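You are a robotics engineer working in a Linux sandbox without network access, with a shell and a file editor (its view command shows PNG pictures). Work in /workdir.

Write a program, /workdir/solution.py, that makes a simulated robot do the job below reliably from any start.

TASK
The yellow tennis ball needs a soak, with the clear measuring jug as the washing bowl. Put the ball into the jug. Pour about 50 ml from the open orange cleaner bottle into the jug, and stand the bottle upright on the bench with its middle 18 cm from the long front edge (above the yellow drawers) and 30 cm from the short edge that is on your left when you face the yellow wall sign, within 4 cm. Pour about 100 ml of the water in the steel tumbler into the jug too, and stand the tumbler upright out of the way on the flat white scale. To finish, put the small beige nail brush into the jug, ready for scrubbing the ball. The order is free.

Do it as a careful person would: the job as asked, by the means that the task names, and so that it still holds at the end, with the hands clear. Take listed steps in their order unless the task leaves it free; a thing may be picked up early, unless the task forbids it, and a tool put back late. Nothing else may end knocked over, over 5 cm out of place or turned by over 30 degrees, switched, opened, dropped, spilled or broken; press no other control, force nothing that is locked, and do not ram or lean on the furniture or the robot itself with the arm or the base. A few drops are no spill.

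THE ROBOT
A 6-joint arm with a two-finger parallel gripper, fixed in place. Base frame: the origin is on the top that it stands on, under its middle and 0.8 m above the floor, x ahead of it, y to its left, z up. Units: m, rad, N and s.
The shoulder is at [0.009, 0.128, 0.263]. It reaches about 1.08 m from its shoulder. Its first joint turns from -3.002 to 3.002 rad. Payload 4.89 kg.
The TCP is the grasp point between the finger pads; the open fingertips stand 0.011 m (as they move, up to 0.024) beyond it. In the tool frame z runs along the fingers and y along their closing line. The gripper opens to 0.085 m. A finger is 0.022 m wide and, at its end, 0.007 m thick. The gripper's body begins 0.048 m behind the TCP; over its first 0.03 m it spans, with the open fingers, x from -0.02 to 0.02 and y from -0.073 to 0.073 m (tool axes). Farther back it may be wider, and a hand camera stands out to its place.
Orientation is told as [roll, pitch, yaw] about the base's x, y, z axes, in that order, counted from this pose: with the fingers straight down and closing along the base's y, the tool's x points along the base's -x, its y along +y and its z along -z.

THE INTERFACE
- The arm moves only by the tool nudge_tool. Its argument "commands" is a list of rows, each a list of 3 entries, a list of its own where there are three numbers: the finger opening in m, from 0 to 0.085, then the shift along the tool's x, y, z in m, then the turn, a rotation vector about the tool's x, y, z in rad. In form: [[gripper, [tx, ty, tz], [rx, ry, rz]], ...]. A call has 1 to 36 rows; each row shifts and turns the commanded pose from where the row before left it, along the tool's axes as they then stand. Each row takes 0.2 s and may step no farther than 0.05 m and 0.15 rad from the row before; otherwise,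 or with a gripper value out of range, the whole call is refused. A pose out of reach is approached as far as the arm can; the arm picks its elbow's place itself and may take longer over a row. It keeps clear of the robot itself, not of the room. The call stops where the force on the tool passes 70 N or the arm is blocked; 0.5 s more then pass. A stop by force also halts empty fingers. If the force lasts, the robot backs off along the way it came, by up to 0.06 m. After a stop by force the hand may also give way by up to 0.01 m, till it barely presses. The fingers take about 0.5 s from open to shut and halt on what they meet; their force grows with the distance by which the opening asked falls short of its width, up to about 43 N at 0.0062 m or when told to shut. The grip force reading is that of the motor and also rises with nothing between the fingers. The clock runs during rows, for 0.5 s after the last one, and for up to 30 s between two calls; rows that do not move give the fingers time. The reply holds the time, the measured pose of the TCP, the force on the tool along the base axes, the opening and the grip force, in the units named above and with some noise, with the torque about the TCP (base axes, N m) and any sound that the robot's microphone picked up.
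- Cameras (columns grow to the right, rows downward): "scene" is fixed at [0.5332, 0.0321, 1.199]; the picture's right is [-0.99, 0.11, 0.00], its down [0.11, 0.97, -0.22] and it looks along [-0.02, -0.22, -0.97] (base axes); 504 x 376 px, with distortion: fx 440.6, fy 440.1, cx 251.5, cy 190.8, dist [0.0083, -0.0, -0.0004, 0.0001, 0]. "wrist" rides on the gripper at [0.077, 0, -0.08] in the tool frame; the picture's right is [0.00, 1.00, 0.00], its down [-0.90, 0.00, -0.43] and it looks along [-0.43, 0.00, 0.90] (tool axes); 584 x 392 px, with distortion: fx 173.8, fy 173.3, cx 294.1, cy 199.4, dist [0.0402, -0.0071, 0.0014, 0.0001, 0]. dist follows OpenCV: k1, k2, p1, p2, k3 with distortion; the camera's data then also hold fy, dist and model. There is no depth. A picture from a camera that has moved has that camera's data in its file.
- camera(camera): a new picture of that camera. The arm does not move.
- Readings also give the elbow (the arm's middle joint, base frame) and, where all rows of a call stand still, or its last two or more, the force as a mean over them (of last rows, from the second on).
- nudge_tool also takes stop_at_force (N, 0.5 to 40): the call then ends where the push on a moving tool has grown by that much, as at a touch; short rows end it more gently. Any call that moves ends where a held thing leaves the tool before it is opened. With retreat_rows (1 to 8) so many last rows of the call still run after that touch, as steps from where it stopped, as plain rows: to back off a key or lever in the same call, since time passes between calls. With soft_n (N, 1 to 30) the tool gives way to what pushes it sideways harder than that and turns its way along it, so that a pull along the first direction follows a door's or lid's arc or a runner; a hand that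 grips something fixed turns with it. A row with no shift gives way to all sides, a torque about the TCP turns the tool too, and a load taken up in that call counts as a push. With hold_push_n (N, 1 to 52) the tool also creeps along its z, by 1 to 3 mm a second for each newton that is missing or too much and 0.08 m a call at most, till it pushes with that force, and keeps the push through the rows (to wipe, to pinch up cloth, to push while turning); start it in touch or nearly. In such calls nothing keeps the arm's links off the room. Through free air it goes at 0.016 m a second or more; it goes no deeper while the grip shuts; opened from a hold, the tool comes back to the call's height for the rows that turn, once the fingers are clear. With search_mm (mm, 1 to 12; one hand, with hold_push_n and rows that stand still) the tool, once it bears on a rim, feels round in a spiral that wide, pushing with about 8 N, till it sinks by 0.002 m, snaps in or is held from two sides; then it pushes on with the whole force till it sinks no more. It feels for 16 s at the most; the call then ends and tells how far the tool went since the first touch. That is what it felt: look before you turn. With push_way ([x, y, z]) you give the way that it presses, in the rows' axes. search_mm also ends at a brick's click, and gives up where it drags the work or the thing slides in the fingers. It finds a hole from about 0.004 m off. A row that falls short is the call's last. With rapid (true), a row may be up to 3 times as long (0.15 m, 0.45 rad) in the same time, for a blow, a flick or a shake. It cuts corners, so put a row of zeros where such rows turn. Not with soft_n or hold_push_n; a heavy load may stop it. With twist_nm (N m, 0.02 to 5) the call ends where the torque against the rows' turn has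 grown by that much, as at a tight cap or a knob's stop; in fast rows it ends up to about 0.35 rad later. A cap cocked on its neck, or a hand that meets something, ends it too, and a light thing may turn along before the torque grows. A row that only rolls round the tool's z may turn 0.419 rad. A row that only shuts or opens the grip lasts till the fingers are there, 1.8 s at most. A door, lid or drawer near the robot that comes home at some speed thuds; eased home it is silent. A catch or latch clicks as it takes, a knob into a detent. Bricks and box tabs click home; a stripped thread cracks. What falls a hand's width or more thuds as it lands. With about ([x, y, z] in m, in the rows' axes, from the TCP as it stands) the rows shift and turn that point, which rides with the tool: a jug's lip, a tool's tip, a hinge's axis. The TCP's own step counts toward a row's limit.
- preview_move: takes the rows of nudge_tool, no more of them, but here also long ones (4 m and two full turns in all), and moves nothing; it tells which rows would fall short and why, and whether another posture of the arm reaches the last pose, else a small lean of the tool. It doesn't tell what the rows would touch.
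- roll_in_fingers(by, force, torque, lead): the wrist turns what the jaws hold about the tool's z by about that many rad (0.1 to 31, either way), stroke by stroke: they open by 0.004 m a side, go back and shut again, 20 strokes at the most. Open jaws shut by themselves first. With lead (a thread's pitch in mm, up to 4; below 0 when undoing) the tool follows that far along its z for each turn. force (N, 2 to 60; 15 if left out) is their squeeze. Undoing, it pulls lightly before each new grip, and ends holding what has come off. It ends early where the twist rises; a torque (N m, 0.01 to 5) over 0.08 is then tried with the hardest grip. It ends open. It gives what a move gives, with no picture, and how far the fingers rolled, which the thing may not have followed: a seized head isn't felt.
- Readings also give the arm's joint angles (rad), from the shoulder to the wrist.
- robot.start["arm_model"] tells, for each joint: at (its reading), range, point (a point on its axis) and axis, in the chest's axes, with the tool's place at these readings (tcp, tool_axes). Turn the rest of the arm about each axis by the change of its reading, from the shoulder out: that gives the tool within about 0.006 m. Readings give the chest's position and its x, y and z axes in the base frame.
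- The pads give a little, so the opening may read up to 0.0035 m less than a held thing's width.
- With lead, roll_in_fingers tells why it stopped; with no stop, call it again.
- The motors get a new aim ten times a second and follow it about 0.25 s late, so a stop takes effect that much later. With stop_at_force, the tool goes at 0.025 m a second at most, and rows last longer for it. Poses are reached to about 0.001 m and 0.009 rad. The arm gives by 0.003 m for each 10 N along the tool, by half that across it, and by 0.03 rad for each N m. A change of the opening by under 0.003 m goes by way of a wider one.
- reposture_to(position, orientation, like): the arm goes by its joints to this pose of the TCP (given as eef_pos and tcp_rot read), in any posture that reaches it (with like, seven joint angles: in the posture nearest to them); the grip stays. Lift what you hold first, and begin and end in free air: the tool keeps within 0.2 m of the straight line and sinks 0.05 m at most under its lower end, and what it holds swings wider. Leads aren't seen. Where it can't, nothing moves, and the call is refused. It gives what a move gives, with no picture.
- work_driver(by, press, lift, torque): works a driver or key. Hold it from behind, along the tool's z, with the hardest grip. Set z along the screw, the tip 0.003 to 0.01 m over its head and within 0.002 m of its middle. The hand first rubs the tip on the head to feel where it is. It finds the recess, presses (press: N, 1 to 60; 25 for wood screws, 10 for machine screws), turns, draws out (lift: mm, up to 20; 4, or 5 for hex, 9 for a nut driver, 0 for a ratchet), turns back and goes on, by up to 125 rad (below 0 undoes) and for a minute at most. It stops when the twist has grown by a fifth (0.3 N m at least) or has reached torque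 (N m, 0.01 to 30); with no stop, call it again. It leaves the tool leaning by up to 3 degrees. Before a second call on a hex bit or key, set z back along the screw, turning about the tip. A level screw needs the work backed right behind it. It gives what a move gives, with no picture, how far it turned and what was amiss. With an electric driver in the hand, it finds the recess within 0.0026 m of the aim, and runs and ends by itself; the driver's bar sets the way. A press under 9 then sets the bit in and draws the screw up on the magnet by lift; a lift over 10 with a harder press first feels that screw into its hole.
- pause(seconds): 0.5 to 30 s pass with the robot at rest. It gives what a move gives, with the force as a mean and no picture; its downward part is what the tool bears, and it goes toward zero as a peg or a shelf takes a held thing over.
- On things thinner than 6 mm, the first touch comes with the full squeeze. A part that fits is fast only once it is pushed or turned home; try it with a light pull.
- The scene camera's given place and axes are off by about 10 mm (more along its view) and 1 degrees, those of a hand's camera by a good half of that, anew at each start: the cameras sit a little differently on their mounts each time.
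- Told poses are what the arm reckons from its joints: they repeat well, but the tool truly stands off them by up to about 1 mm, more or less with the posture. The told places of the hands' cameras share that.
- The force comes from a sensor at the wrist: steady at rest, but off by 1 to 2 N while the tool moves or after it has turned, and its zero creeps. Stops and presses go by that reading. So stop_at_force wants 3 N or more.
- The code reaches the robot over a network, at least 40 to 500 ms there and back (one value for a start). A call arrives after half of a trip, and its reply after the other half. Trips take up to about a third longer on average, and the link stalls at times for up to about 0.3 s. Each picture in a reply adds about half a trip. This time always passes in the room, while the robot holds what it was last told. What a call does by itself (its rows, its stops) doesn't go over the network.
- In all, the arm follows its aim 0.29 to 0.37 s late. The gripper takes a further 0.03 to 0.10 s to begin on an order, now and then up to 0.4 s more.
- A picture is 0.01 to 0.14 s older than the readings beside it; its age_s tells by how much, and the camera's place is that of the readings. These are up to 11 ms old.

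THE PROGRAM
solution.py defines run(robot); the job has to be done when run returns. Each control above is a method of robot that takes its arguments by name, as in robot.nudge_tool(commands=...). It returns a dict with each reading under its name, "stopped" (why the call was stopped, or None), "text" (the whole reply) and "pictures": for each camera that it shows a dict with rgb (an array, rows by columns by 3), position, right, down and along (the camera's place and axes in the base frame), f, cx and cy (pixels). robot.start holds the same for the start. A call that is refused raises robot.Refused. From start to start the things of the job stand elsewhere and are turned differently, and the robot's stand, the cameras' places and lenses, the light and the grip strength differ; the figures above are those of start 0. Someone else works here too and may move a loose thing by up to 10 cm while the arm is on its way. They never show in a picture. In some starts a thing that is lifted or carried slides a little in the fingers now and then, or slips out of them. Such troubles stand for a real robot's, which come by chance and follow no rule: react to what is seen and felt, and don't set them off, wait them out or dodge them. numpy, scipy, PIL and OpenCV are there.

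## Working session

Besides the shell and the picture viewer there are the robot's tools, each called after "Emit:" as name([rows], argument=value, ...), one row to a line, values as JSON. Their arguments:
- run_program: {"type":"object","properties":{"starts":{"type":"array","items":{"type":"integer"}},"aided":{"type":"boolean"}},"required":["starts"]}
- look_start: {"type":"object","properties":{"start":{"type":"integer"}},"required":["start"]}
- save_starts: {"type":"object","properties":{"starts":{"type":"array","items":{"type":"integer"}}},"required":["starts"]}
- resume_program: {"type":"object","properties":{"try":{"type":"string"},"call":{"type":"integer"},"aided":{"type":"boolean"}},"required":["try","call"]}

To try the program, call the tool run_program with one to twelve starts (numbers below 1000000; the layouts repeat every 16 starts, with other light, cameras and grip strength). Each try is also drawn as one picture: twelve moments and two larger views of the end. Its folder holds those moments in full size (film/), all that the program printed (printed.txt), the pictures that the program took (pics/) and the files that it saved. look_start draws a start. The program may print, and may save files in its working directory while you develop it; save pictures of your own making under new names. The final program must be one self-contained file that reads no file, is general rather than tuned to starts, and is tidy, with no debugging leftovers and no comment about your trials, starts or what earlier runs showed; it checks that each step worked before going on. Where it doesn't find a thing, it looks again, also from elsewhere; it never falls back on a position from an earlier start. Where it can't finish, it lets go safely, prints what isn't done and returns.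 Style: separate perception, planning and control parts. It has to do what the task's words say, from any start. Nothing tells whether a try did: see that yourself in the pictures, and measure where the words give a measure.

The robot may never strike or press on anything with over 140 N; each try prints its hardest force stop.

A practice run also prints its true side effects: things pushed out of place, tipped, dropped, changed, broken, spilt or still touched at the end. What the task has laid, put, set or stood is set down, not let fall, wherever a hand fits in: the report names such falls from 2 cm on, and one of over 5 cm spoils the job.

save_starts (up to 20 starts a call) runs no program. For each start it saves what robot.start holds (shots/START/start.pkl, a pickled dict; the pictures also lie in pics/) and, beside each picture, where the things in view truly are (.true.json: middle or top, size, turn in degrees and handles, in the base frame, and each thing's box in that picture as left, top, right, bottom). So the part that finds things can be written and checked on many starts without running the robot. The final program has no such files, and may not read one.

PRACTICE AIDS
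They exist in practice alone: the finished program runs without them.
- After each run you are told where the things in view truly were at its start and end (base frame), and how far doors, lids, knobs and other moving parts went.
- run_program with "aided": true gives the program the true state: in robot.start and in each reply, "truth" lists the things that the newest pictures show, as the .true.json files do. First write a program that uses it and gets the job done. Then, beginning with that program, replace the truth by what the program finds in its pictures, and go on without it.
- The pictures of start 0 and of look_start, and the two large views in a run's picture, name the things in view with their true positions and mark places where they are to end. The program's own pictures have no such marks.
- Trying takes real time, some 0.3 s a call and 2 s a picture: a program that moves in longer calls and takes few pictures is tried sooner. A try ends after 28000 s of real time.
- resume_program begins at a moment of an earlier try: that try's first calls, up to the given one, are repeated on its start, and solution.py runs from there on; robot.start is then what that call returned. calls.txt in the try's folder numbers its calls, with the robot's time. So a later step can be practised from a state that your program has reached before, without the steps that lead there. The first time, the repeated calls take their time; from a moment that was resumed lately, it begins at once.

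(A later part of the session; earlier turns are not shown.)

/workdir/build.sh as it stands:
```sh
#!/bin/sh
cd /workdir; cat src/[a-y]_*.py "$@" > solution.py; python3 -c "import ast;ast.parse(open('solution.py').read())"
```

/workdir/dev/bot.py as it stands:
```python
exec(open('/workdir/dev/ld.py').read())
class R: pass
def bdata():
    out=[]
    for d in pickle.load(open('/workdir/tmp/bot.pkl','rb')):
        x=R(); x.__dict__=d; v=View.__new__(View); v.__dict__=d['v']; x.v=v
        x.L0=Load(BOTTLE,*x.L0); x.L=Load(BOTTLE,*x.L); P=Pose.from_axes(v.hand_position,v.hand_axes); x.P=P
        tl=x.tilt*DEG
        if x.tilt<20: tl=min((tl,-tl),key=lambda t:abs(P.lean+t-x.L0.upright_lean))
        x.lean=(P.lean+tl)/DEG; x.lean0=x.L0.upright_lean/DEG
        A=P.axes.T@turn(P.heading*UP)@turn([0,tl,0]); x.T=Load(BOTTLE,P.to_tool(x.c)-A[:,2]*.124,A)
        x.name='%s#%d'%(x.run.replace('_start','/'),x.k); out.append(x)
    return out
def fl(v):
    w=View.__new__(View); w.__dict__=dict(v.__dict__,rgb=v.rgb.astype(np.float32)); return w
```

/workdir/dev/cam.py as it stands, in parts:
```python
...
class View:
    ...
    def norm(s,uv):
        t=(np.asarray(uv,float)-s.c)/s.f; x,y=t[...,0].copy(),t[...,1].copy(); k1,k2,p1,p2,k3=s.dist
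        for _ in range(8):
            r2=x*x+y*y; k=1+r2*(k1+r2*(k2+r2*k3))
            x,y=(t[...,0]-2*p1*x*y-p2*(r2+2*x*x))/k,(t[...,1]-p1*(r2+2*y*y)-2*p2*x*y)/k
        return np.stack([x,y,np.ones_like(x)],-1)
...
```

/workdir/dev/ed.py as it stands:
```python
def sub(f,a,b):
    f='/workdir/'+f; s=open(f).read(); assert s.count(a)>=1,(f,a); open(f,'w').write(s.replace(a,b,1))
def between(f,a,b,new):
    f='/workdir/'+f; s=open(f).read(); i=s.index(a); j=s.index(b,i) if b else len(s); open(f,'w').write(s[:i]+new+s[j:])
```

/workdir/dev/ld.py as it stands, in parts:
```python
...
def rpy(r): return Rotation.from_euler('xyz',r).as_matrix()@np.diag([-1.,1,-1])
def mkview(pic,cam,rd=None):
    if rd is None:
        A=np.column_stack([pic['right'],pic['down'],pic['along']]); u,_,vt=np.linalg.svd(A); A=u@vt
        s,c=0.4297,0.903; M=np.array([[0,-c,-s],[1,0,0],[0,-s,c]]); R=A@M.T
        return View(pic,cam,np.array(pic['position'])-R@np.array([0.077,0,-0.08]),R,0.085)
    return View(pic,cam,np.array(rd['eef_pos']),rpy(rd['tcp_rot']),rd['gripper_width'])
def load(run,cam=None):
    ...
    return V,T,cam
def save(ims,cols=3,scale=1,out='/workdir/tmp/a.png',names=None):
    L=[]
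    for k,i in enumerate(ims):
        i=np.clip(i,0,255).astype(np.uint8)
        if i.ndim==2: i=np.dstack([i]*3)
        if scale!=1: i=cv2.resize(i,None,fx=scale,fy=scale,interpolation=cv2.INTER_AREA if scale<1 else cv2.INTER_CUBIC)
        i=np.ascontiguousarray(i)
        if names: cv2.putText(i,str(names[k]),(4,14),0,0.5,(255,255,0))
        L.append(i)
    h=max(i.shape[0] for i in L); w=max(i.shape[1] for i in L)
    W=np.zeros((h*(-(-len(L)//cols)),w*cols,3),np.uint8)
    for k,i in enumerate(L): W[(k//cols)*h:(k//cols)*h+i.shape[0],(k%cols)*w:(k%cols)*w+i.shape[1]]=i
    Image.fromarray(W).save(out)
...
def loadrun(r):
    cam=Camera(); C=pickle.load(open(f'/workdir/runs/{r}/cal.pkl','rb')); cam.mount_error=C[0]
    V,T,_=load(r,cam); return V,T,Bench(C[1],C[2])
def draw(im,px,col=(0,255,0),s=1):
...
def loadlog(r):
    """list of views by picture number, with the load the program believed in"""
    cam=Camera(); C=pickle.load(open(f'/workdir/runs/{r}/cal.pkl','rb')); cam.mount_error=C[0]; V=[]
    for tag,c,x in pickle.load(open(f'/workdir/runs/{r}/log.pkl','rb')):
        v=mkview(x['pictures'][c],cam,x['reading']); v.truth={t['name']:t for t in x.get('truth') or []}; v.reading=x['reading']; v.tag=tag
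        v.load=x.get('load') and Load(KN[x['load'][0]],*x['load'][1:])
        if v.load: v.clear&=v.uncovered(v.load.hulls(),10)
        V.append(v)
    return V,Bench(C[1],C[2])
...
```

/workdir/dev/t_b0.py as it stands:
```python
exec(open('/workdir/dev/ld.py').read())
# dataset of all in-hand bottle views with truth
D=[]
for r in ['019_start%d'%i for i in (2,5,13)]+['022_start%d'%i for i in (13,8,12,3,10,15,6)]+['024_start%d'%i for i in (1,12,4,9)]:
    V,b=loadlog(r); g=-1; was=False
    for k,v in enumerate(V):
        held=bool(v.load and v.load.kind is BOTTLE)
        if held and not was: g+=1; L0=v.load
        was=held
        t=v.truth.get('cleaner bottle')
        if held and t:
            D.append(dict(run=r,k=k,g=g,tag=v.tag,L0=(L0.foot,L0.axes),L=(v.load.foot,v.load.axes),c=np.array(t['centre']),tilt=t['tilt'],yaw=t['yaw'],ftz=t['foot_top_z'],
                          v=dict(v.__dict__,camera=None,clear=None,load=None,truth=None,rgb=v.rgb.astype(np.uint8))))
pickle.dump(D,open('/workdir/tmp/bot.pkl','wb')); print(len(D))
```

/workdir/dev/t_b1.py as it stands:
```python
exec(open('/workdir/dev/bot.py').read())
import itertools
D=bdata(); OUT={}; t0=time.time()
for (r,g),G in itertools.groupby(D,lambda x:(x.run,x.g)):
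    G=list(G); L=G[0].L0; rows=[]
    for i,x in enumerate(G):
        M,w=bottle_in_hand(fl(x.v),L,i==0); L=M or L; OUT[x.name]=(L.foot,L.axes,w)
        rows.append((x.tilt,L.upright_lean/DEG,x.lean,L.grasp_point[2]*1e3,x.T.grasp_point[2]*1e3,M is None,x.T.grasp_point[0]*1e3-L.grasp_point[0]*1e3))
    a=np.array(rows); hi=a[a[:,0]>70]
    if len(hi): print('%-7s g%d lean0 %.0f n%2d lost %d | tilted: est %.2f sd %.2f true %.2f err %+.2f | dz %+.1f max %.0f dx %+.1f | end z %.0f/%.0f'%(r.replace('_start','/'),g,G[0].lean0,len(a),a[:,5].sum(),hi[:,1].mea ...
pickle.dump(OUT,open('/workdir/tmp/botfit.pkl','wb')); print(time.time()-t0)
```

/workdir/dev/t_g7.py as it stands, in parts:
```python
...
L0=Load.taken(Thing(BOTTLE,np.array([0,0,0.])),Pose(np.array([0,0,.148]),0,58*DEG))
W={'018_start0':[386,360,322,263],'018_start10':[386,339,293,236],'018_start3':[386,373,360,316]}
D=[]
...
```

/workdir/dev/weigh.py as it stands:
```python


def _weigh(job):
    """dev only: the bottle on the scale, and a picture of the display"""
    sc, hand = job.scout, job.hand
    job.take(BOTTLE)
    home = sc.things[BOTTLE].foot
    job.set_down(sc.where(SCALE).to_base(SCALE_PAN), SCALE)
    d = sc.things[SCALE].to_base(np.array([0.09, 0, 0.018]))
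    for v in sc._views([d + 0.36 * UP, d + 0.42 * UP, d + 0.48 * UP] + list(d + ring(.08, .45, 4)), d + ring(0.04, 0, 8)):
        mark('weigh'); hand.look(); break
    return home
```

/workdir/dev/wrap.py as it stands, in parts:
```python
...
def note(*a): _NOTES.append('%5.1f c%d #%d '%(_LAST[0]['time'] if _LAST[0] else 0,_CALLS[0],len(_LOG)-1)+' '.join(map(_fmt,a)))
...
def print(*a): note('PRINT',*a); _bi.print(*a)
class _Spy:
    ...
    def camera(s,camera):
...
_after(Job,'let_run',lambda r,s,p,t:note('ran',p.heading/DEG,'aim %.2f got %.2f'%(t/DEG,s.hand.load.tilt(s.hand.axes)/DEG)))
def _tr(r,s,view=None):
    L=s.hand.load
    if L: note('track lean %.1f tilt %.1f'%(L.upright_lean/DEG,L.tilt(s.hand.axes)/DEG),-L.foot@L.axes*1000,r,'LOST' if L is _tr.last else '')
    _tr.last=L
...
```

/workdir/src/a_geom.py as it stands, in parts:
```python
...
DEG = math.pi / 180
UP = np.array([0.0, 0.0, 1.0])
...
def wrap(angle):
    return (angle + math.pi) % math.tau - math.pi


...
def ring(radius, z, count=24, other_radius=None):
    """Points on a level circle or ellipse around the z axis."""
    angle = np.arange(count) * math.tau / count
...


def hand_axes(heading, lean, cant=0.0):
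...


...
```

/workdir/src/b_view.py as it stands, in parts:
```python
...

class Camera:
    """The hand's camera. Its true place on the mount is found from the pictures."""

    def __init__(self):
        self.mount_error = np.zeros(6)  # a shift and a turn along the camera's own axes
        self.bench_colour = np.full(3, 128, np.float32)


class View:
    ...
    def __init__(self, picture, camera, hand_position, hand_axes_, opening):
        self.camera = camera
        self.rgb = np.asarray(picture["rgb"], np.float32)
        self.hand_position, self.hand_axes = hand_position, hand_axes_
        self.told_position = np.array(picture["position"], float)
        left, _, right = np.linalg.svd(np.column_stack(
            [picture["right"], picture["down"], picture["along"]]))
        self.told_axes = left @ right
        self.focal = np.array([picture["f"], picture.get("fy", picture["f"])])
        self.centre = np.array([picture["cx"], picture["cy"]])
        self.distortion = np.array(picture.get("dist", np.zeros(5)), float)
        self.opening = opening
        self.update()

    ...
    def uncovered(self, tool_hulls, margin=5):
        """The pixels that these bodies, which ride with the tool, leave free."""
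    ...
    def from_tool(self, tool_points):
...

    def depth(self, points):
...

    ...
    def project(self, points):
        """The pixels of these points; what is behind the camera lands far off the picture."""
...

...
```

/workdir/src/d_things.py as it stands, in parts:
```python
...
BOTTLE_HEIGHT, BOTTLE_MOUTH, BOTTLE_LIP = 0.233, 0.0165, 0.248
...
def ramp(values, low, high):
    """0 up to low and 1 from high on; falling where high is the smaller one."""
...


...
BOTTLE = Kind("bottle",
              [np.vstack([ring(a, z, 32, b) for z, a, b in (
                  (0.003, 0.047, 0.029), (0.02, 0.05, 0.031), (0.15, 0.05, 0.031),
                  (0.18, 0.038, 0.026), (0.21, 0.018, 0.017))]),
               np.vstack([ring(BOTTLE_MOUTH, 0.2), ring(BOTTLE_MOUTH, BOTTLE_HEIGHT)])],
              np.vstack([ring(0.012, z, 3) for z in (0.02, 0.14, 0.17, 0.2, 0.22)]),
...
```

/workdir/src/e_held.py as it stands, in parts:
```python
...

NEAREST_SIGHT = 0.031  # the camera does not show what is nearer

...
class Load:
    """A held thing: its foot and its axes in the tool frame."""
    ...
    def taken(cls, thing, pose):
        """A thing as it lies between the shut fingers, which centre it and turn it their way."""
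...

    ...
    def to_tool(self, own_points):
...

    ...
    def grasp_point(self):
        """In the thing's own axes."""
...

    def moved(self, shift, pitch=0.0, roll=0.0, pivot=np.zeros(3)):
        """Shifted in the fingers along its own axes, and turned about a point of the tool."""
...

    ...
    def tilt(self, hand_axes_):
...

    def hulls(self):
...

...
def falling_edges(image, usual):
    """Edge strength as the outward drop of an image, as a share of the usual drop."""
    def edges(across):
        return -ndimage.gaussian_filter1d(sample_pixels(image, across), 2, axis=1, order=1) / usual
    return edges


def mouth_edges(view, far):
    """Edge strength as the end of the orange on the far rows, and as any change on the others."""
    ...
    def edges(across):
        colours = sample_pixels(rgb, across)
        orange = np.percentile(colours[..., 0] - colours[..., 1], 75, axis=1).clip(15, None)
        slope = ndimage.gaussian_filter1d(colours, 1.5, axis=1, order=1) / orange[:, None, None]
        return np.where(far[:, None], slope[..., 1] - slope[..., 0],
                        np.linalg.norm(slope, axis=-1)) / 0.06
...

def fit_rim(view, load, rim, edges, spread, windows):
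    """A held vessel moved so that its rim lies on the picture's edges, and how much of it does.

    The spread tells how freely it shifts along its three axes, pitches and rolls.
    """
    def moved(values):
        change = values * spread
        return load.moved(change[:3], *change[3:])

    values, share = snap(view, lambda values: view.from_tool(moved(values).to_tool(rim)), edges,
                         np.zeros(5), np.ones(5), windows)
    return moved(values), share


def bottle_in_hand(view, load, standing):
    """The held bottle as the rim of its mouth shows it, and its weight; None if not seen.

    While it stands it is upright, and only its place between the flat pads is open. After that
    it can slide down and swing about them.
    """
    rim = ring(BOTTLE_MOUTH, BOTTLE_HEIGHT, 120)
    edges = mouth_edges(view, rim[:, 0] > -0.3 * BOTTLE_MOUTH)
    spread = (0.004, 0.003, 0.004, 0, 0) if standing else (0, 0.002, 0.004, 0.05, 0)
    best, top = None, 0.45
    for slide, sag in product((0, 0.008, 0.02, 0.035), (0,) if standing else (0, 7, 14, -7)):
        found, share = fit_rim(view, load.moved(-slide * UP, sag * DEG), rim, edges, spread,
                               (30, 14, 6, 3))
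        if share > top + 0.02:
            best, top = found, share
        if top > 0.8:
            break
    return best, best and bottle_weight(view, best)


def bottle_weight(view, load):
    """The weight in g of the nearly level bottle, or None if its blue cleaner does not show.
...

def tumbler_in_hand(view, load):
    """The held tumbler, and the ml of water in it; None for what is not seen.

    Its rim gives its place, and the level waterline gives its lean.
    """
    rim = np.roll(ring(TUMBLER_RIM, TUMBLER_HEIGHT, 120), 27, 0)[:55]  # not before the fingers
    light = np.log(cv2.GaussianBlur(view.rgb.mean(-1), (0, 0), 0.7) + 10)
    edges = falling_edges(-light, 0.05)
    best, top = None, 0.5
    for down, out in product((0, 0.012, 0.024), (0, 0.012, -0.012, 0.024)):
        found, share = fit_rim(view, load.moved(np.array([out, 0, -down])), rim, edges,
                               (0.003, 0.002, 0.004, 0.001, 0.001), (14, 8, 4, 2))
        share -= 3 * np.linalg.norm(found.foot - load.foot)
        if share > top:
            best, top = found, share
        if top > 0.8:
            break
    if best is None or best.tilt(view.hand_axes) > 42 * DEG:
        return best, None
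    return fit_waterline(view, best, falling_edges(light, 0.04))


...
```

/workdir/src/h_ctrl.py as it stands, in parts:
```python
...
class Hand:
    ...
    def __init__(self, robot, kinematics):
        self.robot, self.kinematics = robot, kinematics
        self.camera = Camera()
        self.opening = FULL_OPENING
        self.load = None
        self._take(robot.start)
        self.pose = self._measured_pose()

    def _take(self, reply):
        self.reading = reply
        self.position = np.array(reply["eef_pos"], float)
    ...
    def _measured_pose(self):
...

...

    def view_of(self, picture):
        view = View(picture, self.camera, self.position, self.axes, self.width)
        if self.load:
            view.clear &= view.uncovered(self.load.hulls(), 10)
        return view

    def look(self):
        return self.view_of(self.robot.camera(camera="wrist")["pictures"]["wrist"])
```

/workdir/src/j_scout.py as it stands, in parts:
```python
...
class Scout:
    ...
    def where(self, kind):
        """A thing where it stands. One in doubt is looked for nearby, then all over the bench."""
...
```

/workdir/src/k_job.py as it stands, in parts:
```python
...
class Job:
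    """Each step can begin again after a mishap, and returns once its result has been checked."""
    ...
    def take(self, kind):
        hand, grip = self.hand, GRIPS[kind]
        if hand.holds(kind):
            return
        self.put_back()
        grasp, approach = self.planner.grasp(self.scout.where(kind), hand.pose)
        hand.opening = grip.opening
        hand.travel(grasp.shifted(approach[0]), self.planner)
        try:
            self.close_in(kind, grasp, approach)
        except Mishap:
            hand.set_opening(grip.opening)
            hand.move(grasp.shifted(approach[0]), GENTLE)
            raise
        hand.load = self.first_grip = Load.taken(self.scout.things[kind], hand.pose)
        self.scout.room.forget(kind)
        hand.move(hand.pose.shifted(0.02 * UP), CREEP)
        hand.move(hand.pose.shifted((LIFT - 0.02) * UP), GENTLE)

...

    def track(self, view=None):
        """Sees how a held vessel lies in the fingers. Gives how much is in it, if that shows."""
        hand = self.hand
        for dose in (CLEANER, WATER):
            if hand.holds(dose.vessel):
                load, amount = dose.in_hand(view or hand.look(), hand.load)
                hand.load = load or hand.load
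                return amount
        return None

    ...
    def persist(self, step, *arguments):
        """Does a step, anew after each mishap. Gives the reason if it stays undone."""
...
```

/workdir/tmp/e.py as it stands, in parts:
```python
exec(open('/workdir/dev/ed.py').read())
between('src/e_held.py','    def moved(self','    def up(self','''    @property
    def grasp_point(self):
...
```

```bash
cd /workdir && cat > tmp/v.py <<'E'
exec(open('/workdir/dev/bot.py').read())
D=bdata()
for r in ('022/10#','019/2#','022/13#'):
  for x in [x for x in D if x.name.startswith(r)][:6]:
    v=x.v; A=v.hand_axes.T@v.told_axes
    print(x.name,'tilt',x.tilt,((v.told_position-v.hand_position)@v.hand_axes*1e3).round(2),'pitch %.2f'%(math.atan2(-A[0,2],A[2,2])/DEG),v.reading['eef_pos'],v.reading['tcp_rot'],v.reading['moment'])
L=pickle.load(open('runs/022_start10/log.pkl','rb')); x=L[21][2]; print({k:(v if k!='pictures' else {a:b for a,b in v['wrist'].items() if a!='rgb'}) for k,v in x.items() if k not in('truth','load','reading')})
E
python3 tmp/v.py
```

```text
022/10#16 tilt 0 [ 75.02  -0.24 -79.33] pitch 25.53 [0.5484, -0.0753, 0.3183] [0.002, 1.007, 1.515] [-0.08, 0.01, -0.06]
022/10#17 tilt 49 [ 75.76  -0.2  -78.36] pitch 25.51 [0.7194, 0.0514, 0.2766] [0.0, 0.15, 1.566] [-0.39, -0.08, 0.02]
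022/10#18 tilt 62 [ 76.32  -0.15 -78.23] pitch 25.49 [0.72, 0.0604, 0.2596] [0.003, -0.07, 1.571] [-0.42, -0.04, 0.02]
022/10#19 tilt 76 [ 76.84  -0.08 -78.27] pitch 25.56 [0.7202, 0.0652, 0.2303] [0.0, -0.311, 1.571] [-0.41, -0.05, 0.03]
022/10#20 tilt 82 [ 76.94  -0.14 -77.96] pitch 25.56 [0.7195, 0.0648, 0.2175] [-0.002, -0.424, 1.571] [-0.3, -0.08, 0.02]
022/10#21 tilt 84 [ 76.91  -0.08 -77.7 ] pitch 25.50 [0.7195, 0.065, 0.2139] [0.0, -0.454, 1.571] [-0.35, -0.04, 0.05]
019/2#16 tilt 0 [ 75.27  -0.38 -79.46] pitch 25.46 [0.5478, -0.0625, 0.3184] [0.009, 1.01, 0.614] [0.06, -0.07, -0.09]
019/2#17 tilt 59 [ 7.622e+01  6.000e-02 -7.833e+01] pitch 25.39 [0.7902, 0.0338, 0.2612] [-0.005, -0.025, 0.869] [-0.24, 0.0, -0.03]
019/2#18 tilt 70 [ 76.45  -0.29 -77.88] pitch 25.48 [0.7938, 0.0369, 0.2435] [0.001, -0.206, 0.875] [-0.24, -0.05, -0.05]
019/2#19 tilt 78 [ 76.99  -0.31 -78.04] pitch 25.48 [0.7946, 0.0388, 0.2269] [0.0, -0.345, 0.874] [-0.28, -0.04, -0.05]
019/2#20 tilt 82 [ 77.    -0.29 -78.08] pitch 25.43 [0.7947, 0.039, 0.2184] [0.004, -0.419, 0.871] [-0.25, -0.09, -0.07]
019/2#21 tilt 84 [ 76.89  -0.13 -78.  ] pitch 25.45 [0.7943, 0.0382, 0.2154] [-0.007, -0.447, 0.876] [-0.26, -0.07, -0.07]
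022/13#16 tilt 0 [ 75.72   0.27 -78.04] pitch 25.55 [0.5985, -0.0749, 0.3179] [0.005, 1.011, 1.533] [-0.02, 0.0, 0.01]
022/13#17 tilt 50 [ 77.47   0.48 -78.3 ] pitch 25.60 [0.7582, 0.068, 0.2769] [0.0, 0.15, 1.569] [0.01, 0.17, 0.02]
022/13#18 tilt 62 [ 7.751e+01  7.000e-02 -7.831e+01] pitch 25.46 [0.7567, 0.0791, 0.2568] [-0.002, -0.07, 1.576] [-0.01, 0.12, 0.04]
022/13#19 tilt 76 [ 77.79   0.57 -78.57] pitch 25.47 [0.758, 0.0827, 0.2289] [-0.002, -0.313, 1.569] [-0.02, 0.09, 0.07]
022/13#20 tilt 82 [ 78.06   0.35 -78.64] pitch 25.45 [0.7575, 0.0833, 0.2158] [0.003, -0.414, 1.568] [-0.04, 0.09, 0.1]
022/13#21 tilt 84 [ 78.11   0.6  -78.42] pitch 25.49 [0.7578, 0.083, 0.212] [-0.002, -0.457, 1.578] [-0.02, 0.13, 0.11]
{'stopped': None, 'text': 'taken', 'taken': '', 'pictures': {'position': array([ 0.7196, -0.0382,  0.25  ]), 'right': array([-1.e+00,  9.e-04,  4.e-04]), 'down': array([0.0009, 0.6224, 0.7827]), 'along': array([ 5.000e-04,  7.827e-01, -6.224e-01]), 'f': 173.8, 'cx': 294.1, 'cy': 199.4, 'fy': 173.3, 'dist': array([ 0.0402, -0.0071,  0.0014,  0.0001,  0.    ]), 'model': 'radial', 'age_s': 0.023}}
```

```bash
cd /workdir && cat > tmp/e1.py <<'E'
exec(open('/workdir/dev/ed.py').read())
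between('src/b_view.py',"class Camera:","        self.focal = ",'''def told_place(picture):
    """The position and the axes of a picture's camera, as the robot tells them."""
    left, _, right = np.linalg.svd(np.column_stack(
        [picture["right"], picture["down"], picture["along"]]))
    return np.array(picture["position"], float), left @ right


class Camera:
    """The hand's camera. Its true place on the mount is found from the pictures."""

    def __init__(self, picture, hand_position, hand_axes_):
        position, axes = told_place(picture)
        self.hand_offset = (hand_position - position) @ axes  # the hand, in the camera's frame
        self.hand_turn = axes.T @ hand_axes_
        self.mount_error = np.zeros(6)  # a shift and a turn along the camera's own axes
        self.bench_colour = np.full(3, 128, np.float32)


class View:
    """One picture of the hand's camera, with the hand pose that goes with it."""

    def __init__(self, picture, camera, opening):
        self.camera = camera
        self.rgb = np.asarray(picture["rgb"], np.float32)
        self.told_position, self.told_axes = told_place(picture)
        self.hand_position = self.told_position + self.told_axes @ camera.hand_offset
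        self.hand_axes = self.told_axes @ camera.hand_turn
''')
sub('src/h_ctrl.py',"        self.camera = Camera()\n","")
sub('src/h_ctrl.py',"        self.pose = self._measured_pose()\n\n    def _take","        self.pose = self._measured_pose()\n        self.camera = Camera(robot.start[\"pictures\"][\"wrist\"], self.position, self.axes)\n\n    def _take")
between('src/h_ctrl.py',"    def view_of(self, picture):",None,'''    def look(self):
        view = View(self.robot.camera(camera="wrist")["pictures"]["wrist"], self.camera, self.width)
        if self.load:
            view.clear &= view.uncovered(self.load.hulls(), 10)
        return view
''')
between('dev/ld.py',"def mkview","def save",'''def mkcam(r):
    x=pickle.load(open(f'/workdir/runs/{r}/log.pkl','rb'))[0][2]; rd=x['reading']
    cam=Camera(x['pictures']['wrist'],np.array(rd['eef_pos']),rpy(rd['tcp_rot'])); C=pickle.load(open(f'/workdir/runs/{r}/cal.pkl','rb')); cam.mount_error=C[0]; return cam,C
def mkview(pic,cam,rd): return View(pic,cam,rd['gripper_width'])
def load(run,cam):
    V={}; T={}
    for tag,c,r in pickle.load(open(f'/workdir/runs/{run}/log.pkl','rb')):
        for t in r.get('truth') or []: T.setdefault(t['name'],t)
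        if c=='wrist':
            v=mkview(r['pictures'][c],cam,r.get('reading')); v.truth={t['name']:t for t in r.get('truth') or []}; v.reading=r.get('reading'); v.tag=tag
            k=tag
            while k in V: k+="'"
            V[k]=v
    return V,T,cam
''')
sub('dev/ld.py',"    cam=Camera(); C=pickle.load(open(f'/workdir/runs/{r}/cal.pkl','rb')); cam.mount_error=C[0]\n","    cam,C=mkcam(r)\n")
sub('dev/ld.py',"    cam=Camera(); C=pickle.load(open(f'/workdir/runs/{r}/cal.pkl','rb')); cam.mount_error=C[0]; V=[]","    cam,C=mkcam(r); V=[]")
E
python3 tmp/e1.py; grep -n view_of src/*; python3 - <<'E'
exec(open('/workdir/dev/ld.py').read())
for f in sorted(glob.glob('/workdir/shots/*/start.pkl'))[:20]:
    s=pickle.load(open(f,'rb')); A=rpy(s['tcp_rot']); p,a=told_place(s['pictures']['wrist']); print(((p-s['eef_pos'])@A*1e3).round(1),'%.1f'%(math.atan2(-(A.T@a)[0,2],(A.T@a)[2,2])/DEG),end=';')
E
python3 dev/t_b0.py; python3 dev/t_b1.py | cut -c1-7,9-11,17-
```

```text
[ 76.7  -0.4 -77.5] 25.6;[ 77.2   0.6 -78.7] 25.5;[ 77.    1.  -77.8] 25.4;[ 76.8  -0.4 -78.5] 25.5;[ 77.3   0.  -78.3] 25.5;[ 77.5  -0.5 -78.1] 25.5;[ 77.3   0.1 -78.4] 25.4;[ 77.5   0.2 -78.5] 25.4;[ 76.4   0.4 -78. ] 25.5;[ 77.5   0.6 -78.1] 25.5;[ 76.5  -0.4 -78.2] 25.5;[ 77.1  -0.3 -78.8] 25.6;[ 76.4   0.5 -78.5] 25.4;[ 77.1   0.8 -78.3] 25.5;[ 76.2   0.2 -78.6] 25.4;[ 76.9   0.4 -78.3] 25.5;660
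019/2  g0  58 n16 lost 0 | tilted: est 58.11 sd 0.02 true 58.04 err +0.07 | dz -1.2 max 2 dx -0.3 | end z 147/147
019/5  g0  58 n15 lost 0 | tilted: est 57.81 sd 0.04 true 58.16 err -0.35 | dz -1.6 max 2 dx -0.5 | end z 147/148
019/13 g0  58 n38 lost 0 | tilted: est 45.24 sd 0.80 true 45.35 err -0.11 | dz -1.0 max 15 dx +0.3 | end z 151/153
022/13 g0  58 n23 lost 0 | tilted: est 57.77 sd 0.09 true 58.09 err -0.32 | dz -2.4 max 4 dx -0.7 | end z 157/158
022/8  g0  58 n15 lost 0 | tilted: est 58.32 sd 1.36 true 58.18 err +0.14 | dz -1.4 max 2 dx -0.5 | end z 147/148
022/12 g0  58 n15 lost 0 | tilted: est 59.82 sd 1.76 true 57.86 err +1.96 | dz -1.5 max 4 dx -1.3 | end z 154/155
022/3  g0  58 n23 lost 0 | tilted: est 58.01 sd 0.07 true 58.35 err -0.34 | dz -1.6 max 2 dx -0.5 | end z 146/147
022/10 g0  58 n15 lost 0 | tilted: est 57.73 sd 0.03 true 57.62 err +0.11 | dz -0.6 max 1 dx -0.9 | end z 148/147
022/15 g1  58 n23 lost 0 | tilted: est 50.72 sd 0.07 true 50.78 err -0.06 | dz -2.2 max 3 dx -1.1 | end z 146/148
022/6  g0  58 n16 lost 0 | tilted: est 57.78 sd 0.09 true 57.96 err -0.18 | dz -1.3 max 2 dx -0.3 | end z 147/147
024/1  g0  46 n11 lost 1 | tilted: est 59.39 sd 2.95 true 36.86 err +22.52 | dz +19.9 max 26 dx +1.9 | end z 179/154
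024/1  g1  54 n11 lost 0 | tilted: est 52.19 sd 0.10 true 52.88 err -0.69 | dz -0.3 max 1 dx +0.9 | end z 149/149
024/1  g2  62 n11 lost 0 | tilted: est 58.30 sd 0.02 true 58.51 err -0.21 | dz -0.3 max 1 dx +0.2 | end z 148/148
024/1  g3  58 n11 lost 0 | tilted: est 54.27 sd 0.03 true 54.87 err -0.60 | dz -0.2 max 1 dx +0.2 | end z 156/156
024/1  g4  50 n19 lost 3 | tilted: est 50.23 sd 0.48 true 48.72 err +1.51 | dz -0.8 max 2 dx -1.6 | end z 150/149
024/1  g5  58 n10 lost 0 | tilted: est 58.31 sd 0.05 true 58.50 err -0.19 | dz +0.1 max 1 dx -0.4 | end z 148/148
024/1  g6  46 n10 lost 7 | tilted: est 44.08 sd 0.00 true 44.46 err -0.38 | dz +8.1 max 28 dx +1.7 | end z 180/152
024/1  g7  54 n10 lost 0 | tilted: est 52.88 sd 0.33 true 53.73 err -0.85 | dz -0.1 max 1 dx +0.1 | end z 148/147
024/12 g0  46 n11 lost 2 | tilted: est 49.15 sd 1.04 true 45.76 err +3.39 | dz +0.1 max 11 dx -2.2 | end z 162/162
024/12 g1  54 n11 lost 11 | tilted: est 54.00 sd 0.00 true 54.07 err -0.07 | dz +0.2 max 1 dx -2.9 | end z 148/148
024/12 g2  62 n11 lost 0 | tilted: est 62.14 sd 0.17 true 62.27 err -0.13 | dz -0.8 max 2 dx -1.0 | end z 147/148
024/12 g3  58 n11 lost 0 | tilted: est 54.68 sd 0.07 true 55.12 err -0.44 | dz -1.6 max 3 dx -0.4 | end z 155/157
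024/12 g4  50 n79 lost 17 | tilted: est 46.75 sd 4.38 true 47.82 err -1.07 | dz +3.4 max 22 dx -0.7 | end z 187/165
024/12 g5  58 n10 lost 0 | tilted: est 55.80 sd 0.10 true 55.33 err +0.46 | dz -1.0 max 2 dx -0.4 | end z 152/153
024/12 g6  46 n10 lost 3 | tilted: est 45.84 sd 0.02 true 45.90 err -0.06 | dz +11.5 max 13 dx -0.8 | end z 166/155
024/12 g7  54 n10 lost 1 | tilted: est 62.17 sd 1.52 true 54.05 err +8.12 | dz -0.9 max 2 dx -2.5 | end z 147/148
024/4  g0  46 n11 lost 0 | tilted: est 45.30 sd 0.00 true 45.70 err -0.40 | dz -2.2 max 3 dx -0.0 | end z 148/150
024/4  g1  54 n11 lost 0 | tilted: est 53.80 sd 0.02 true 54.13 err -0.33 | dz -2.4 max 4 dx -0.4 | end z 147/149
024/4  g2  62 n11 lost 0 | tilted: est 61.94 sd 0.02 true 62.17 err -0.23 | dz -2.0 max 3 dx -0.8 | end z 147/147
024/4  g3  58 n11 lost 0 | tilted: est 49.57 sd 0.06 true 50.35 err -0.78 | dz -2.7 max 4 dx +0.5 | end z 155/156
024/4  g4  50 n19 lost 0 | tilted: est 48.64 sd 0.01 true 48.74 err -0.10 | dz -3.2 max 4 dx -0.3 | end z 148/150
024/4  g5  58 n10 lost 0 | tilted: est 57.96 sd 0.00 true 58.18 err -0.23 | dz -2.3 max 3 dx -0.7 | end z 147/148
024/4  g6  46 n10 lost 0 | tilted: est 44.22 sd 0.00 true 45.04 err -0.83 | dz -2.7 max 4 dx +0.6 | end z 151/154
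024/4  g7  54 n10 lost 0 | tilted: est 52.97 sd 0.02 true 53.20 err -0.23 | dz -2.8 max 4 dx -0.7 | end z 147/149
024/9  g0  46 n11 lost 0 | tilted: est 36.32 sd 0.01 true 37.80 err -1.49 | dz -1.7 max 3 dx +2.1 | end z 160/160
024/9  g1  54 n11 lost 0 | tilted: est 51.94 sd 0.02 true 53.50 err -1.56 | dz -1.0 max 2 dx +1.8 | end z 154/154
024/9  g2  62 n11 lost 0 | tilted: est 61.97 sd 0.02 true 62.55 err -0.58 | dz -0.7 max 1 dx -0.2 | end z 147/148
024/9  g3  58 n22 lost 0 | tilted: est 62.01 sd 3.48 true 37.80 err +24.21 | dz +21.4 max 35 dx +6.3 | end z 194/169
024/9  g4  50 n20 lost 0 | tilted: est 48.20 sd 0.16 true 48.82 err -0.62 | dz -1.7 max 2 dx +0.6 | end z 156/157
024/9  g5  58 n10 lost 0 | tilted: est 58.06 sd 0.01 true 57.67 err +0.39 | dz -1.3 max 2 dx -1.1 | end z 151/151
024/9  g6  46 n10 lost 0 | tilted: est 45.53 sd 0.04 true 45.81 err -0.28 | dz -1.4 max 2 dx +1.0 | end z 152/152
024/9  g7  54 n10 lost 0 | tilted: est 53.92 sd 0.01 true 54.28 err -0.37 | dz -1.2 max 2 dx -0.2 | end z 147/148
106.77918828
```

```bash
cd /workdir && cat > tmp/v.py <<'E'
exec(open('/workdir/dev/bot.py').read())
D=bdata(); F=pickle.load(open('/workdir/tmp/botfit.pkl','rb')); ims=[];names=[]
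for n in ('024/12#34','024/12#59','024/12#110','024/12#16','024/1#18','022/8#25'):
    x=[x for x in D if x.name==n][0]; v=fl(x.v); L=Load(BOTTLE,x.T.foot*[1,0,1],x.T.axes); rim=ring(BOTTLE_MOUTH,.233,120)
    NEAREST_SIGHT=.0; L,s=fit_rim(v,L,rim[np.r_[-30:31]],mouth_edges(v,np.ones(61,bool)),np.array((.002,.002,.002,0,0)),(40,20,8,3))
    P=v.from_tool(L.to_tool(rim)); d=v.depth(P); im=255*(v.rgb/255)**.55
    for lo,hi,c in ((0,.02,(255,0,255)),(.02,.024,(255,255,255)),(.024,.028,(0,255,255)),(.028,1,(0,255,0))):
        for p in v.project(P[(d>=lo)&(d<hi)]): cv2.circle(im,tuple(np.round(p).astype(int).tolist()),1,c,-1)
    ims.append(im[:,70:540]); names.append('%s %.0f d %.0f-%.0f'%(n,x.lean,d.min()*1e3,d.max()*1e3))
save(ims,3,scale=1,names=names)
E
python3 tmp/v.py
```

```text
(no output)
```

View /workdir/tmp/a.png

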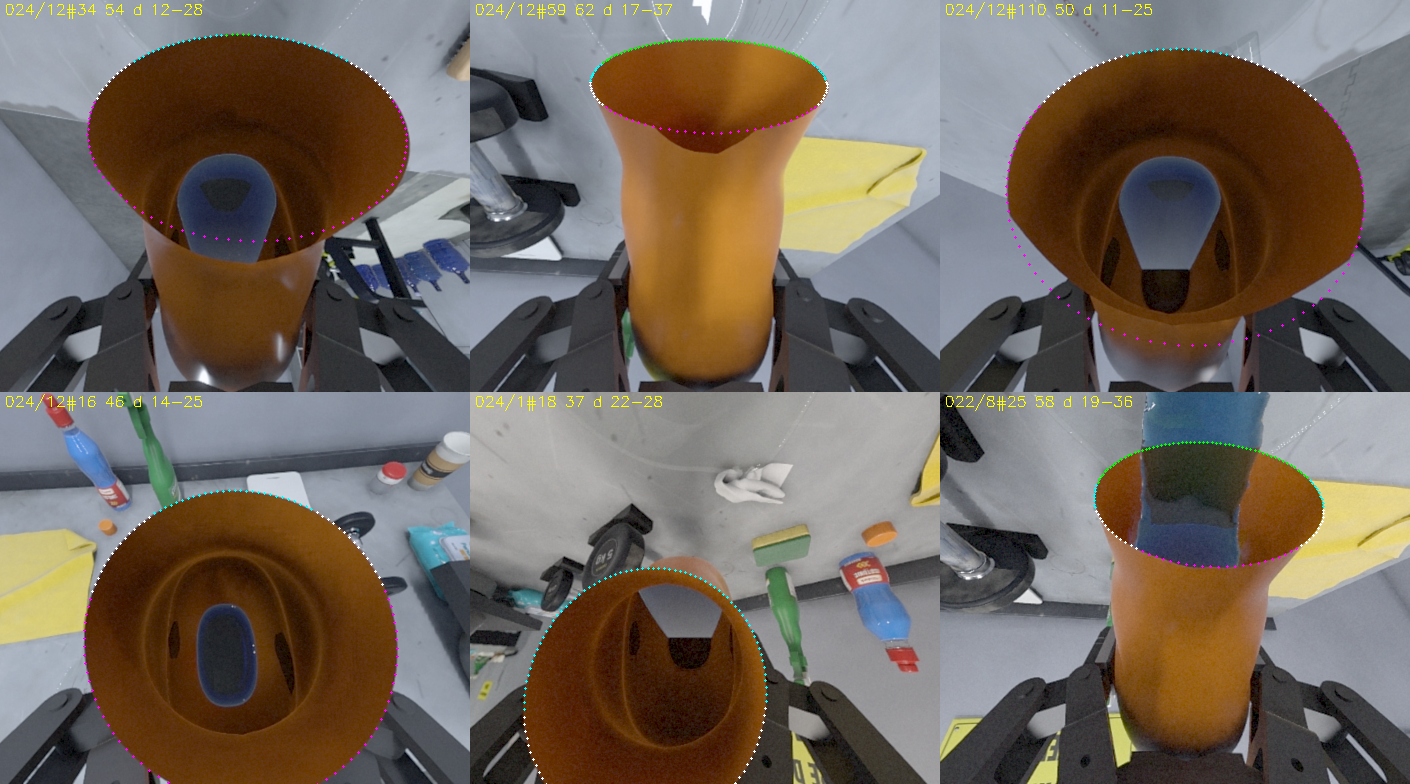

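```bash
cd /workdir && cat > tmp/e1.py <<'E'
exec(open('/workdir/dev/ed.py').read())
sub('src/e_held.py',"NEAREST_SIGHT = 0.031","NEAREST_SIGHT = 0.018")
between('src/e_held.py',"        return np.where(far[:, None], slope","    return edges\n\n\ndef fit_rim",'''        beyond = np.roll(colours, -6, axis=1) + 3
        ends = (slope[..., 1] - slope[..., 0]) * ramp(beyond[..., 1] / beyond[..., 0], 0.62, 0.75)
        return np.where(far[:, None], ends, np.linalg.norm(slope, axis=-1)) / 0.06
''')
between('src/e_held.py',"    best, top = None, 0.45\n","    return best, best and bottle_weight",'''    best, top = fit_rim(view, load, rim, edges, spread, (4, 2))
    for slide, sag in product((0, 0.008, 0.02, 0.035), (0,) if standing else (0, 7, 14, 21, -7)):
        if top > 0.66:
            break
        found, share = fit_rim(view, load.moved(-slide * UP, sag * DEG), rim, edges, spread,
                               (30, 14, 6, 3))
        if share > top + 0.08:
            best, top = found, share
    return (best, bottle_weight(view, best)) if top > 0.45 else (None, None)
''')
sub('src/e_held.py',"    return best, best and bottle_weight(view, best)\n","")
E
python3 tmp/e1.py; python3 dev/t_b1.py | cut -c1-7,9-11,17- | awk '{print}' | grep -v "lost 0 .* sd 0.[01].*max [1-4] "
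```

```text
019/13 g0  58 n38 lost 0 | tilted: est 44.95 sd 0.85 true 45.35 err -0.40 | dz -1.0 max 15 dx +0.7 | end z 151/153
024/12 g4  50 n79 lost 0 | tilted: est 45.95 sd 3.43 true 47.82 err -1.87 | dz -2.3 max 4 dx +1.7 | end z 164/165
024/9  g3  58 n22 lost 0 | tilted: est 54.01 sd 0.87 true 37.80 err +16.22 | dz +11.8 max 26 dx +6.0 | end z 183/169
29.62972192
```

```bash
cd /workdir && cat > tmp/v.py <<'E'
exec(open('/workdir/dev/bot.py').read())
D=bdata(); F=pickle.load(open('/workdir/tmp/botfit.pkl','rb')); ims=[];names=[]
for r,g in (('019_start13',0),('024_start9',3),('024_start12',4)):
    o=[]
    for x in D:
        if x.run==r and x.g==g:
            L=Load(BOTTLE,*F[x.name][:2]); e=L.upright_lean/DEG-x.lean; dz=(L.grasp_point-x.T.grasp_point)[2]*1e3
            if abs(e)>1.3 or abs(dz)>5: o.append('#%d t%d %.0f/%.0f z%.0f/%.0f x%.0f'%(x.k,x.tilt,L.upright_lean/DEG,x.lean,L.grasp_point[2]*1e3,x.T.grasp_point[2]*1e3,x.T.grasp_point[0]*1e3))
    print(r,'; '.join(o[:14]),len(o))
G=[x for x in D if x.run=='024_start9' and x.g==3]
for x in G[:3]+[x for x in D if x.run=='019_start13' and abs(Load(BOTTLE,*F[x.name][:2]).grasp_point[2]-x.T.grasp_point[2])>.005][:3]:
    v=fl(x.v); L=Load(BOTTLE,*F[x.name][:2]); im=255*(v.rgb/255)**.55
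    for p in v.project(v.from_tool(L.to_tool(ring(BOTTLE_MOUTH,.233,60)))): cv2.circle(im,tuple(np.round(p).astype(int).tolist()),1,(0,255,0),-1)
    ims.append(im[:,70:540]); names.append(x.name)
save(ims,3,names=names,scale=.8)
E
python3 tmp/v.py
```

```text
019_start13 #22 t40 51/52 z148/149 x-4; #23 t40 51/52 z148/149 x-5; #26 t57 47/49 z151/152 x-5; #29 t82 47/49 z151/152 x-3; #32 t26 45/97 z152/136 x-28 5
024_start9 #69 t42 36/41 z164/166 x1; #70 t59 36/40 z164/167 x2; #71 t62 36/40 z164/167 x1; #72 t64 36/40 z164/166 x1; #73 t66 36/41 z164/166 x1; #74 t68 36/40 z164/166 x2; #75 t74 56/41 z187/167 x1; #76 t17 54/71 z185/160 x-25; #77 t16 55/69 z186/161 x-25; #78 t19 54/75 z186/159 x-29; #79 t18 54/73 z186/159 x-27; #80 t42 54/37 z186/170 x1; #81 t61 53/37 z184/169 x1; #82 t64 54/37 z185/169 x1 21
024_start12 #125 t1 49/50 z158/158 x-6; #128 t81 48/50 z158/161 x-5; #129 t83 48/50 z158/161 x-5; #131 t84 48/50 z158/161 x-5; #132 t84 48/50 z158/161 x-5; #133 t81 48/50 z158/160 x-5; #134 t86 48/49 z158/161 x-5; #135 t86 48/49 z158/161 x-5; #136 t86 48/49 z158/161 x-5; #137 t86 48/49 z158/161 x-5; #140 t70 48/49 z158/161 x-4; #141 t68 48/49 z158/160 x-4; #142 t12 47/50 z162/163 x-5; #143 t13 48/50 z162/162 x-5 55
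```

View /workdir/tmp/a.png

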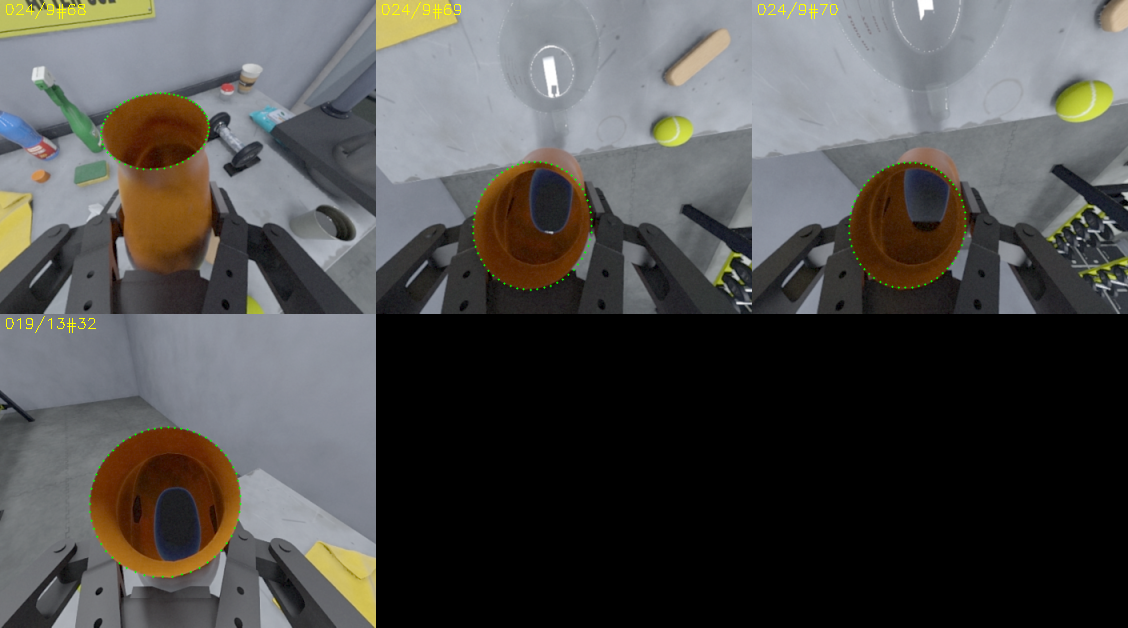

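```bash
cd /workdir && cat > tmp/e1.py <<'E'
exec(open('/workdir/dev/ed.py').read())
sub('src/e_held.py',"def fit_rim(view, load, rim, edges, spread, windows):","def fit_rim(view, load, rim, edges, spread, windows, pivot=np.zeros(3)):")
sub('src/e_held.py',"return load.moved(change[:3], *change[3:])","return load.moved(change[:3], *change[3:], pivot)")
sub('src/e_held.py',"    best, top = fit_rim(view, load, rim, edges, spread, (4, 2))","    pads = -0.005 * load.axes[:, 2]  # the middle of where they bear\n    best, top = fit_rim(view, load, rim, edges, spread, (4, 2), pads)")
sub('src/e_held.py',"""load.moved(-slide * UP, sag * DEG), rim, edges, spread,
                               (30, 14, 6, 3))""","""load.moved(-slide * UP, sag * DEG, 0, pads), rim, edges,
                               spread, (30, 14, 6, 3), pads)""")
E
python3 tmp/e1.py; python3 dev/t_b1.py > tmp/b1.txt; awk '{printf "%s %s %s/%s ", $1,$2,$4-$(NF-14),$(NF-12)} END{print ""}' tmp/b1.txt | cut -c1-10 >/dev/null; python3 - <<'E'
import re
for l in open('/workdir/tmp/b1.txt'):
    m=re.match(r'(\S+)\s+(g\d) lean0 (\d+).*true (\S+) err (\S+)',l)
    if m and float(m[3])-float(m[4])>1: print(m[1],m[2],'sag %.0f'%(float(m[3])-float(m[4])),m[5],end=' | ')
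E
cat > tmp/v.py <<'E'
exec(open('/workdir/dev/bot.py').read())
import itertools
D=bdata(); F=pickle.load(open('/workdir/tmp/botfit.pkl','rb'))
print()
for (r,g),G in itertools.groupby(D,lambda x:(x.run,x.g)):
    o=[]
    for x in G:
        L=Load(BOTTLE,*F[x.name][:2]); t=L.tilt(x.v.hand_axes)/DEG; w=F[x.name][2]
        if t>89.5: o.append('[%.1f]'%t)
        elif w: o.append('%.0f:%.0f'%(t,w))
    if o and not(r=='024_start12' and g>=4): print(r[1:].replace('_start','/'),g,'L%.0f'%(L.upright_lean/DEG),' '.join(o))
V,T,b=loadrun('018_start0'); print(list(V)[11:40])
E
python3 tmp/v.py
```

```text
019/13 g0 sag 13 +0.42 | 022/15 g1 sag 7 +0.34 | 024/1 g0 sag 9 +0.02 | 024/1 g1 sag 1 -0.56 | 024/1 g2 sag 3 -0.19 | 024/1 g3 sag 3 -0.29 | 024/1 g4 sag 1 -0.15 | 024/1 g6 sag 2 -0.16 | 024/12 g3 sag 3 -0.35 | 024/12 g4 sag 2 -1.56 | 024/12 g5 sag 3 +0.21 | 024/4 g3 sag 8 -0.28 | 024/4 g4 sag 1 -0.02 | 024/9 g0 sag 8 -0.91 | 024/9 g3 sag 20 +16.58 | 024/9 g4 sag 1 -0.21 | 
19/2 0 L58 82:385 84:388 86:390 [95.1] [95.1] [95.1] [95.1] 85:423 84:343 82:341
19/5 0 L58 82:381 83:387 86:389 [95.8] [95.8] [95.8] 85:358 84:314 82:316
19/13 0 L45 [103.1] [103.1] [103.1]
22/13 0 L52 82:384 85:384 86:385 [95.5] [95.5] [95.5] [95.5] 83:358 82:355 [96.2] [96.2] [96.2] [96.2] 84:368 83:326 82:330
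22/8 0 L58 82:381 84:388 86:390 [94.8] [94.8] [94.8] 84:407 83:341 81:335
22/12 0 L51 82:387 84:387 85:392 [95.0] [95.0] [95.0] 84:455 82:334 80:329
22/3 0 L58 82:389 83:388 85:393 [94.3] [94.3] [94.3] [94.3] 83:373 82:350 81:347 [95.0] [95.0] [95.0] [95.0] 83:357 82:327 80:316
22/10 0 L57 82:384 84:383 86:389 [95.3] [95.3] [95.3] 84:336 83:338 81:337
22/15 1 L51 82:376 84:368 87:364 [96.9] [96.9] [96.9] [96.9] 84:427 83:343 81:351 [97.7] [97.7] [97.7] [97.7] 84:371 83:325 81:326
22/6 0 L57 82:386 84:383 86:393 [95.0] [95.0] [95.0] [95.0] 84:451 82:332 81:329
24/1 1 L52 80:367 81:367 84:376 86:376
24/1 2 L58 79:380 82:384 84:386 85:388
24/1 3 L54 80:378 82:372 84:376 86:373
24/1 4 L49 80:342 82:329 84:320 86:315 87:322 [94.7] [94.7] [94.7] 87:295 85:327 83:368 81:327
24/1 5 L58 80:336 82:340 84:348 87:350
24/1 7 L53 80:347 83:346 85:339 87:342
24/12 1 L54 80:384 82:382 84:386 86:387
24/12 3 L54 79:382 82:380 84:385 86:385
24/4 1 L54 80:380 81:381 84:391 86:387
24/4 2 L62 82:393 84:395 85:394
24/4 3 L48 80:359 82:326 84:308 86:271
24/4 4 L49 80:396 83:363 85:345 86:325 [95.3] [95.3] [95.3] 85:336 84:360 81:403
24/4 5 L58 80:325 83:337 85:336 87:338
24/4 7 L53 79:351 83:337 85:335
24/9 1 L47 81:320 82:330 85:349 87:369
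24/9 3 L55 [96.3] [98.0] [99.8] [102.7]
24/9 4 L45 80:381 82:371 84:370 86:361 87:361 [94.8] [94.8] [94.8] [94.8] 86:351 85:344 82:342 81:336
24/9 5 L52 80:343 83:345 85:345
24/9 7 L54 80:344 83:342 85:343 87:342
['n11', 'n12', 'n13', 'n14', 'n15', 'n16', 'n17', 'n18', 'c0up', 'c0a60', 'c0a75', 'c0a80', 'c0a84', 'c0a86', 'c0a88', 'c0h', "c0h'", "c0h''", 'c0b88', 'c0b86', 'c0b84', 'c0b80', 'c0b60', 'c0b0', 'n35', 'n36', 'c0scale', 'c0pool0', 'c0pool1']awk: cmd. line:1: (FILENAME=tmp/b1.txt FNR=43) fatal: attempt to access field -13
```

```bash
cd /workdir && cat > tmp/e1.py <<'E'
exec(open('/workdir/dev/ed.py').read())
# tracker API
sub('src/e_held.py',"def tumbler_in_hand(view, load):","def tumbler_in_hand(view, load, standing):")
sub('src/e_held.py',"    if best is None or best.tilt(view.hand_axes) > 42 * DEG:","    if standing or best is None or best.tilt(view.hand_axes) > 42 * DEG:")
sub('src/e_held.py',"(0.003, 0.002, 0.004, 0.001, 0.001), (14, 8, 4, 2))","(0.003, 0.002, 0.004, 0, 0), (14, 8, 4, 2))")
sub('src/k_job.py',"def track(self, view=None):","def track(self, view=None, standing=False):")
sub('src/k_job.py',"dose.in_hand(view or hand.look(), hand.load)","dose.in_hand(view or hand.look(), hand.load, standing)")
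sub('src/k_job.py',"""hand.load = self.first_grip = Load.taken(self.scout.things[kind], hand.pose)
""","""hand.load = Load.taken(self.scout.things[kind], hand.pose)
        self.track(standing=True)
        self.first_grip = hand.load
""")
sub('dev/wrap.py',"def _tr(r,s,view=None):","def _tr(r,s,view=None,standing=False):")
E
python3 tmp/e1.py; grep -n "area\|ran \|PRINT" runs/022_start13/notes.txt | head -8; cat > dev/x7.py <<'E'


def _run7(self):
    self.persist(self.scout.survey)
    note(self.persist(_weigh, self))
Job.run = _run7
E
./build.sh dev/weigh.py dev/x7.py dev/wrap.py
```

```text
26:109.3 c61 #26 ran 270 aim 95.04 got 95.15
34:129.0 c77 #33 ran 270 aim 95.67 got 95.97
38:145.2 c85 #36 PRINT Poured about 65 ml of cleaner.
45:190.3 c103 #42 area cleaner_likeness 63.3
60:247.6 c131 #52 ran 230 aim 69.62 got 69.50
63:258.8 c136 #54 PRINT Poured about 93 ml of water.
80:333.4 c175 #68 area ball_likeness 28.4
90:377.4 c199 #76 area brush_likeness 39.5
```

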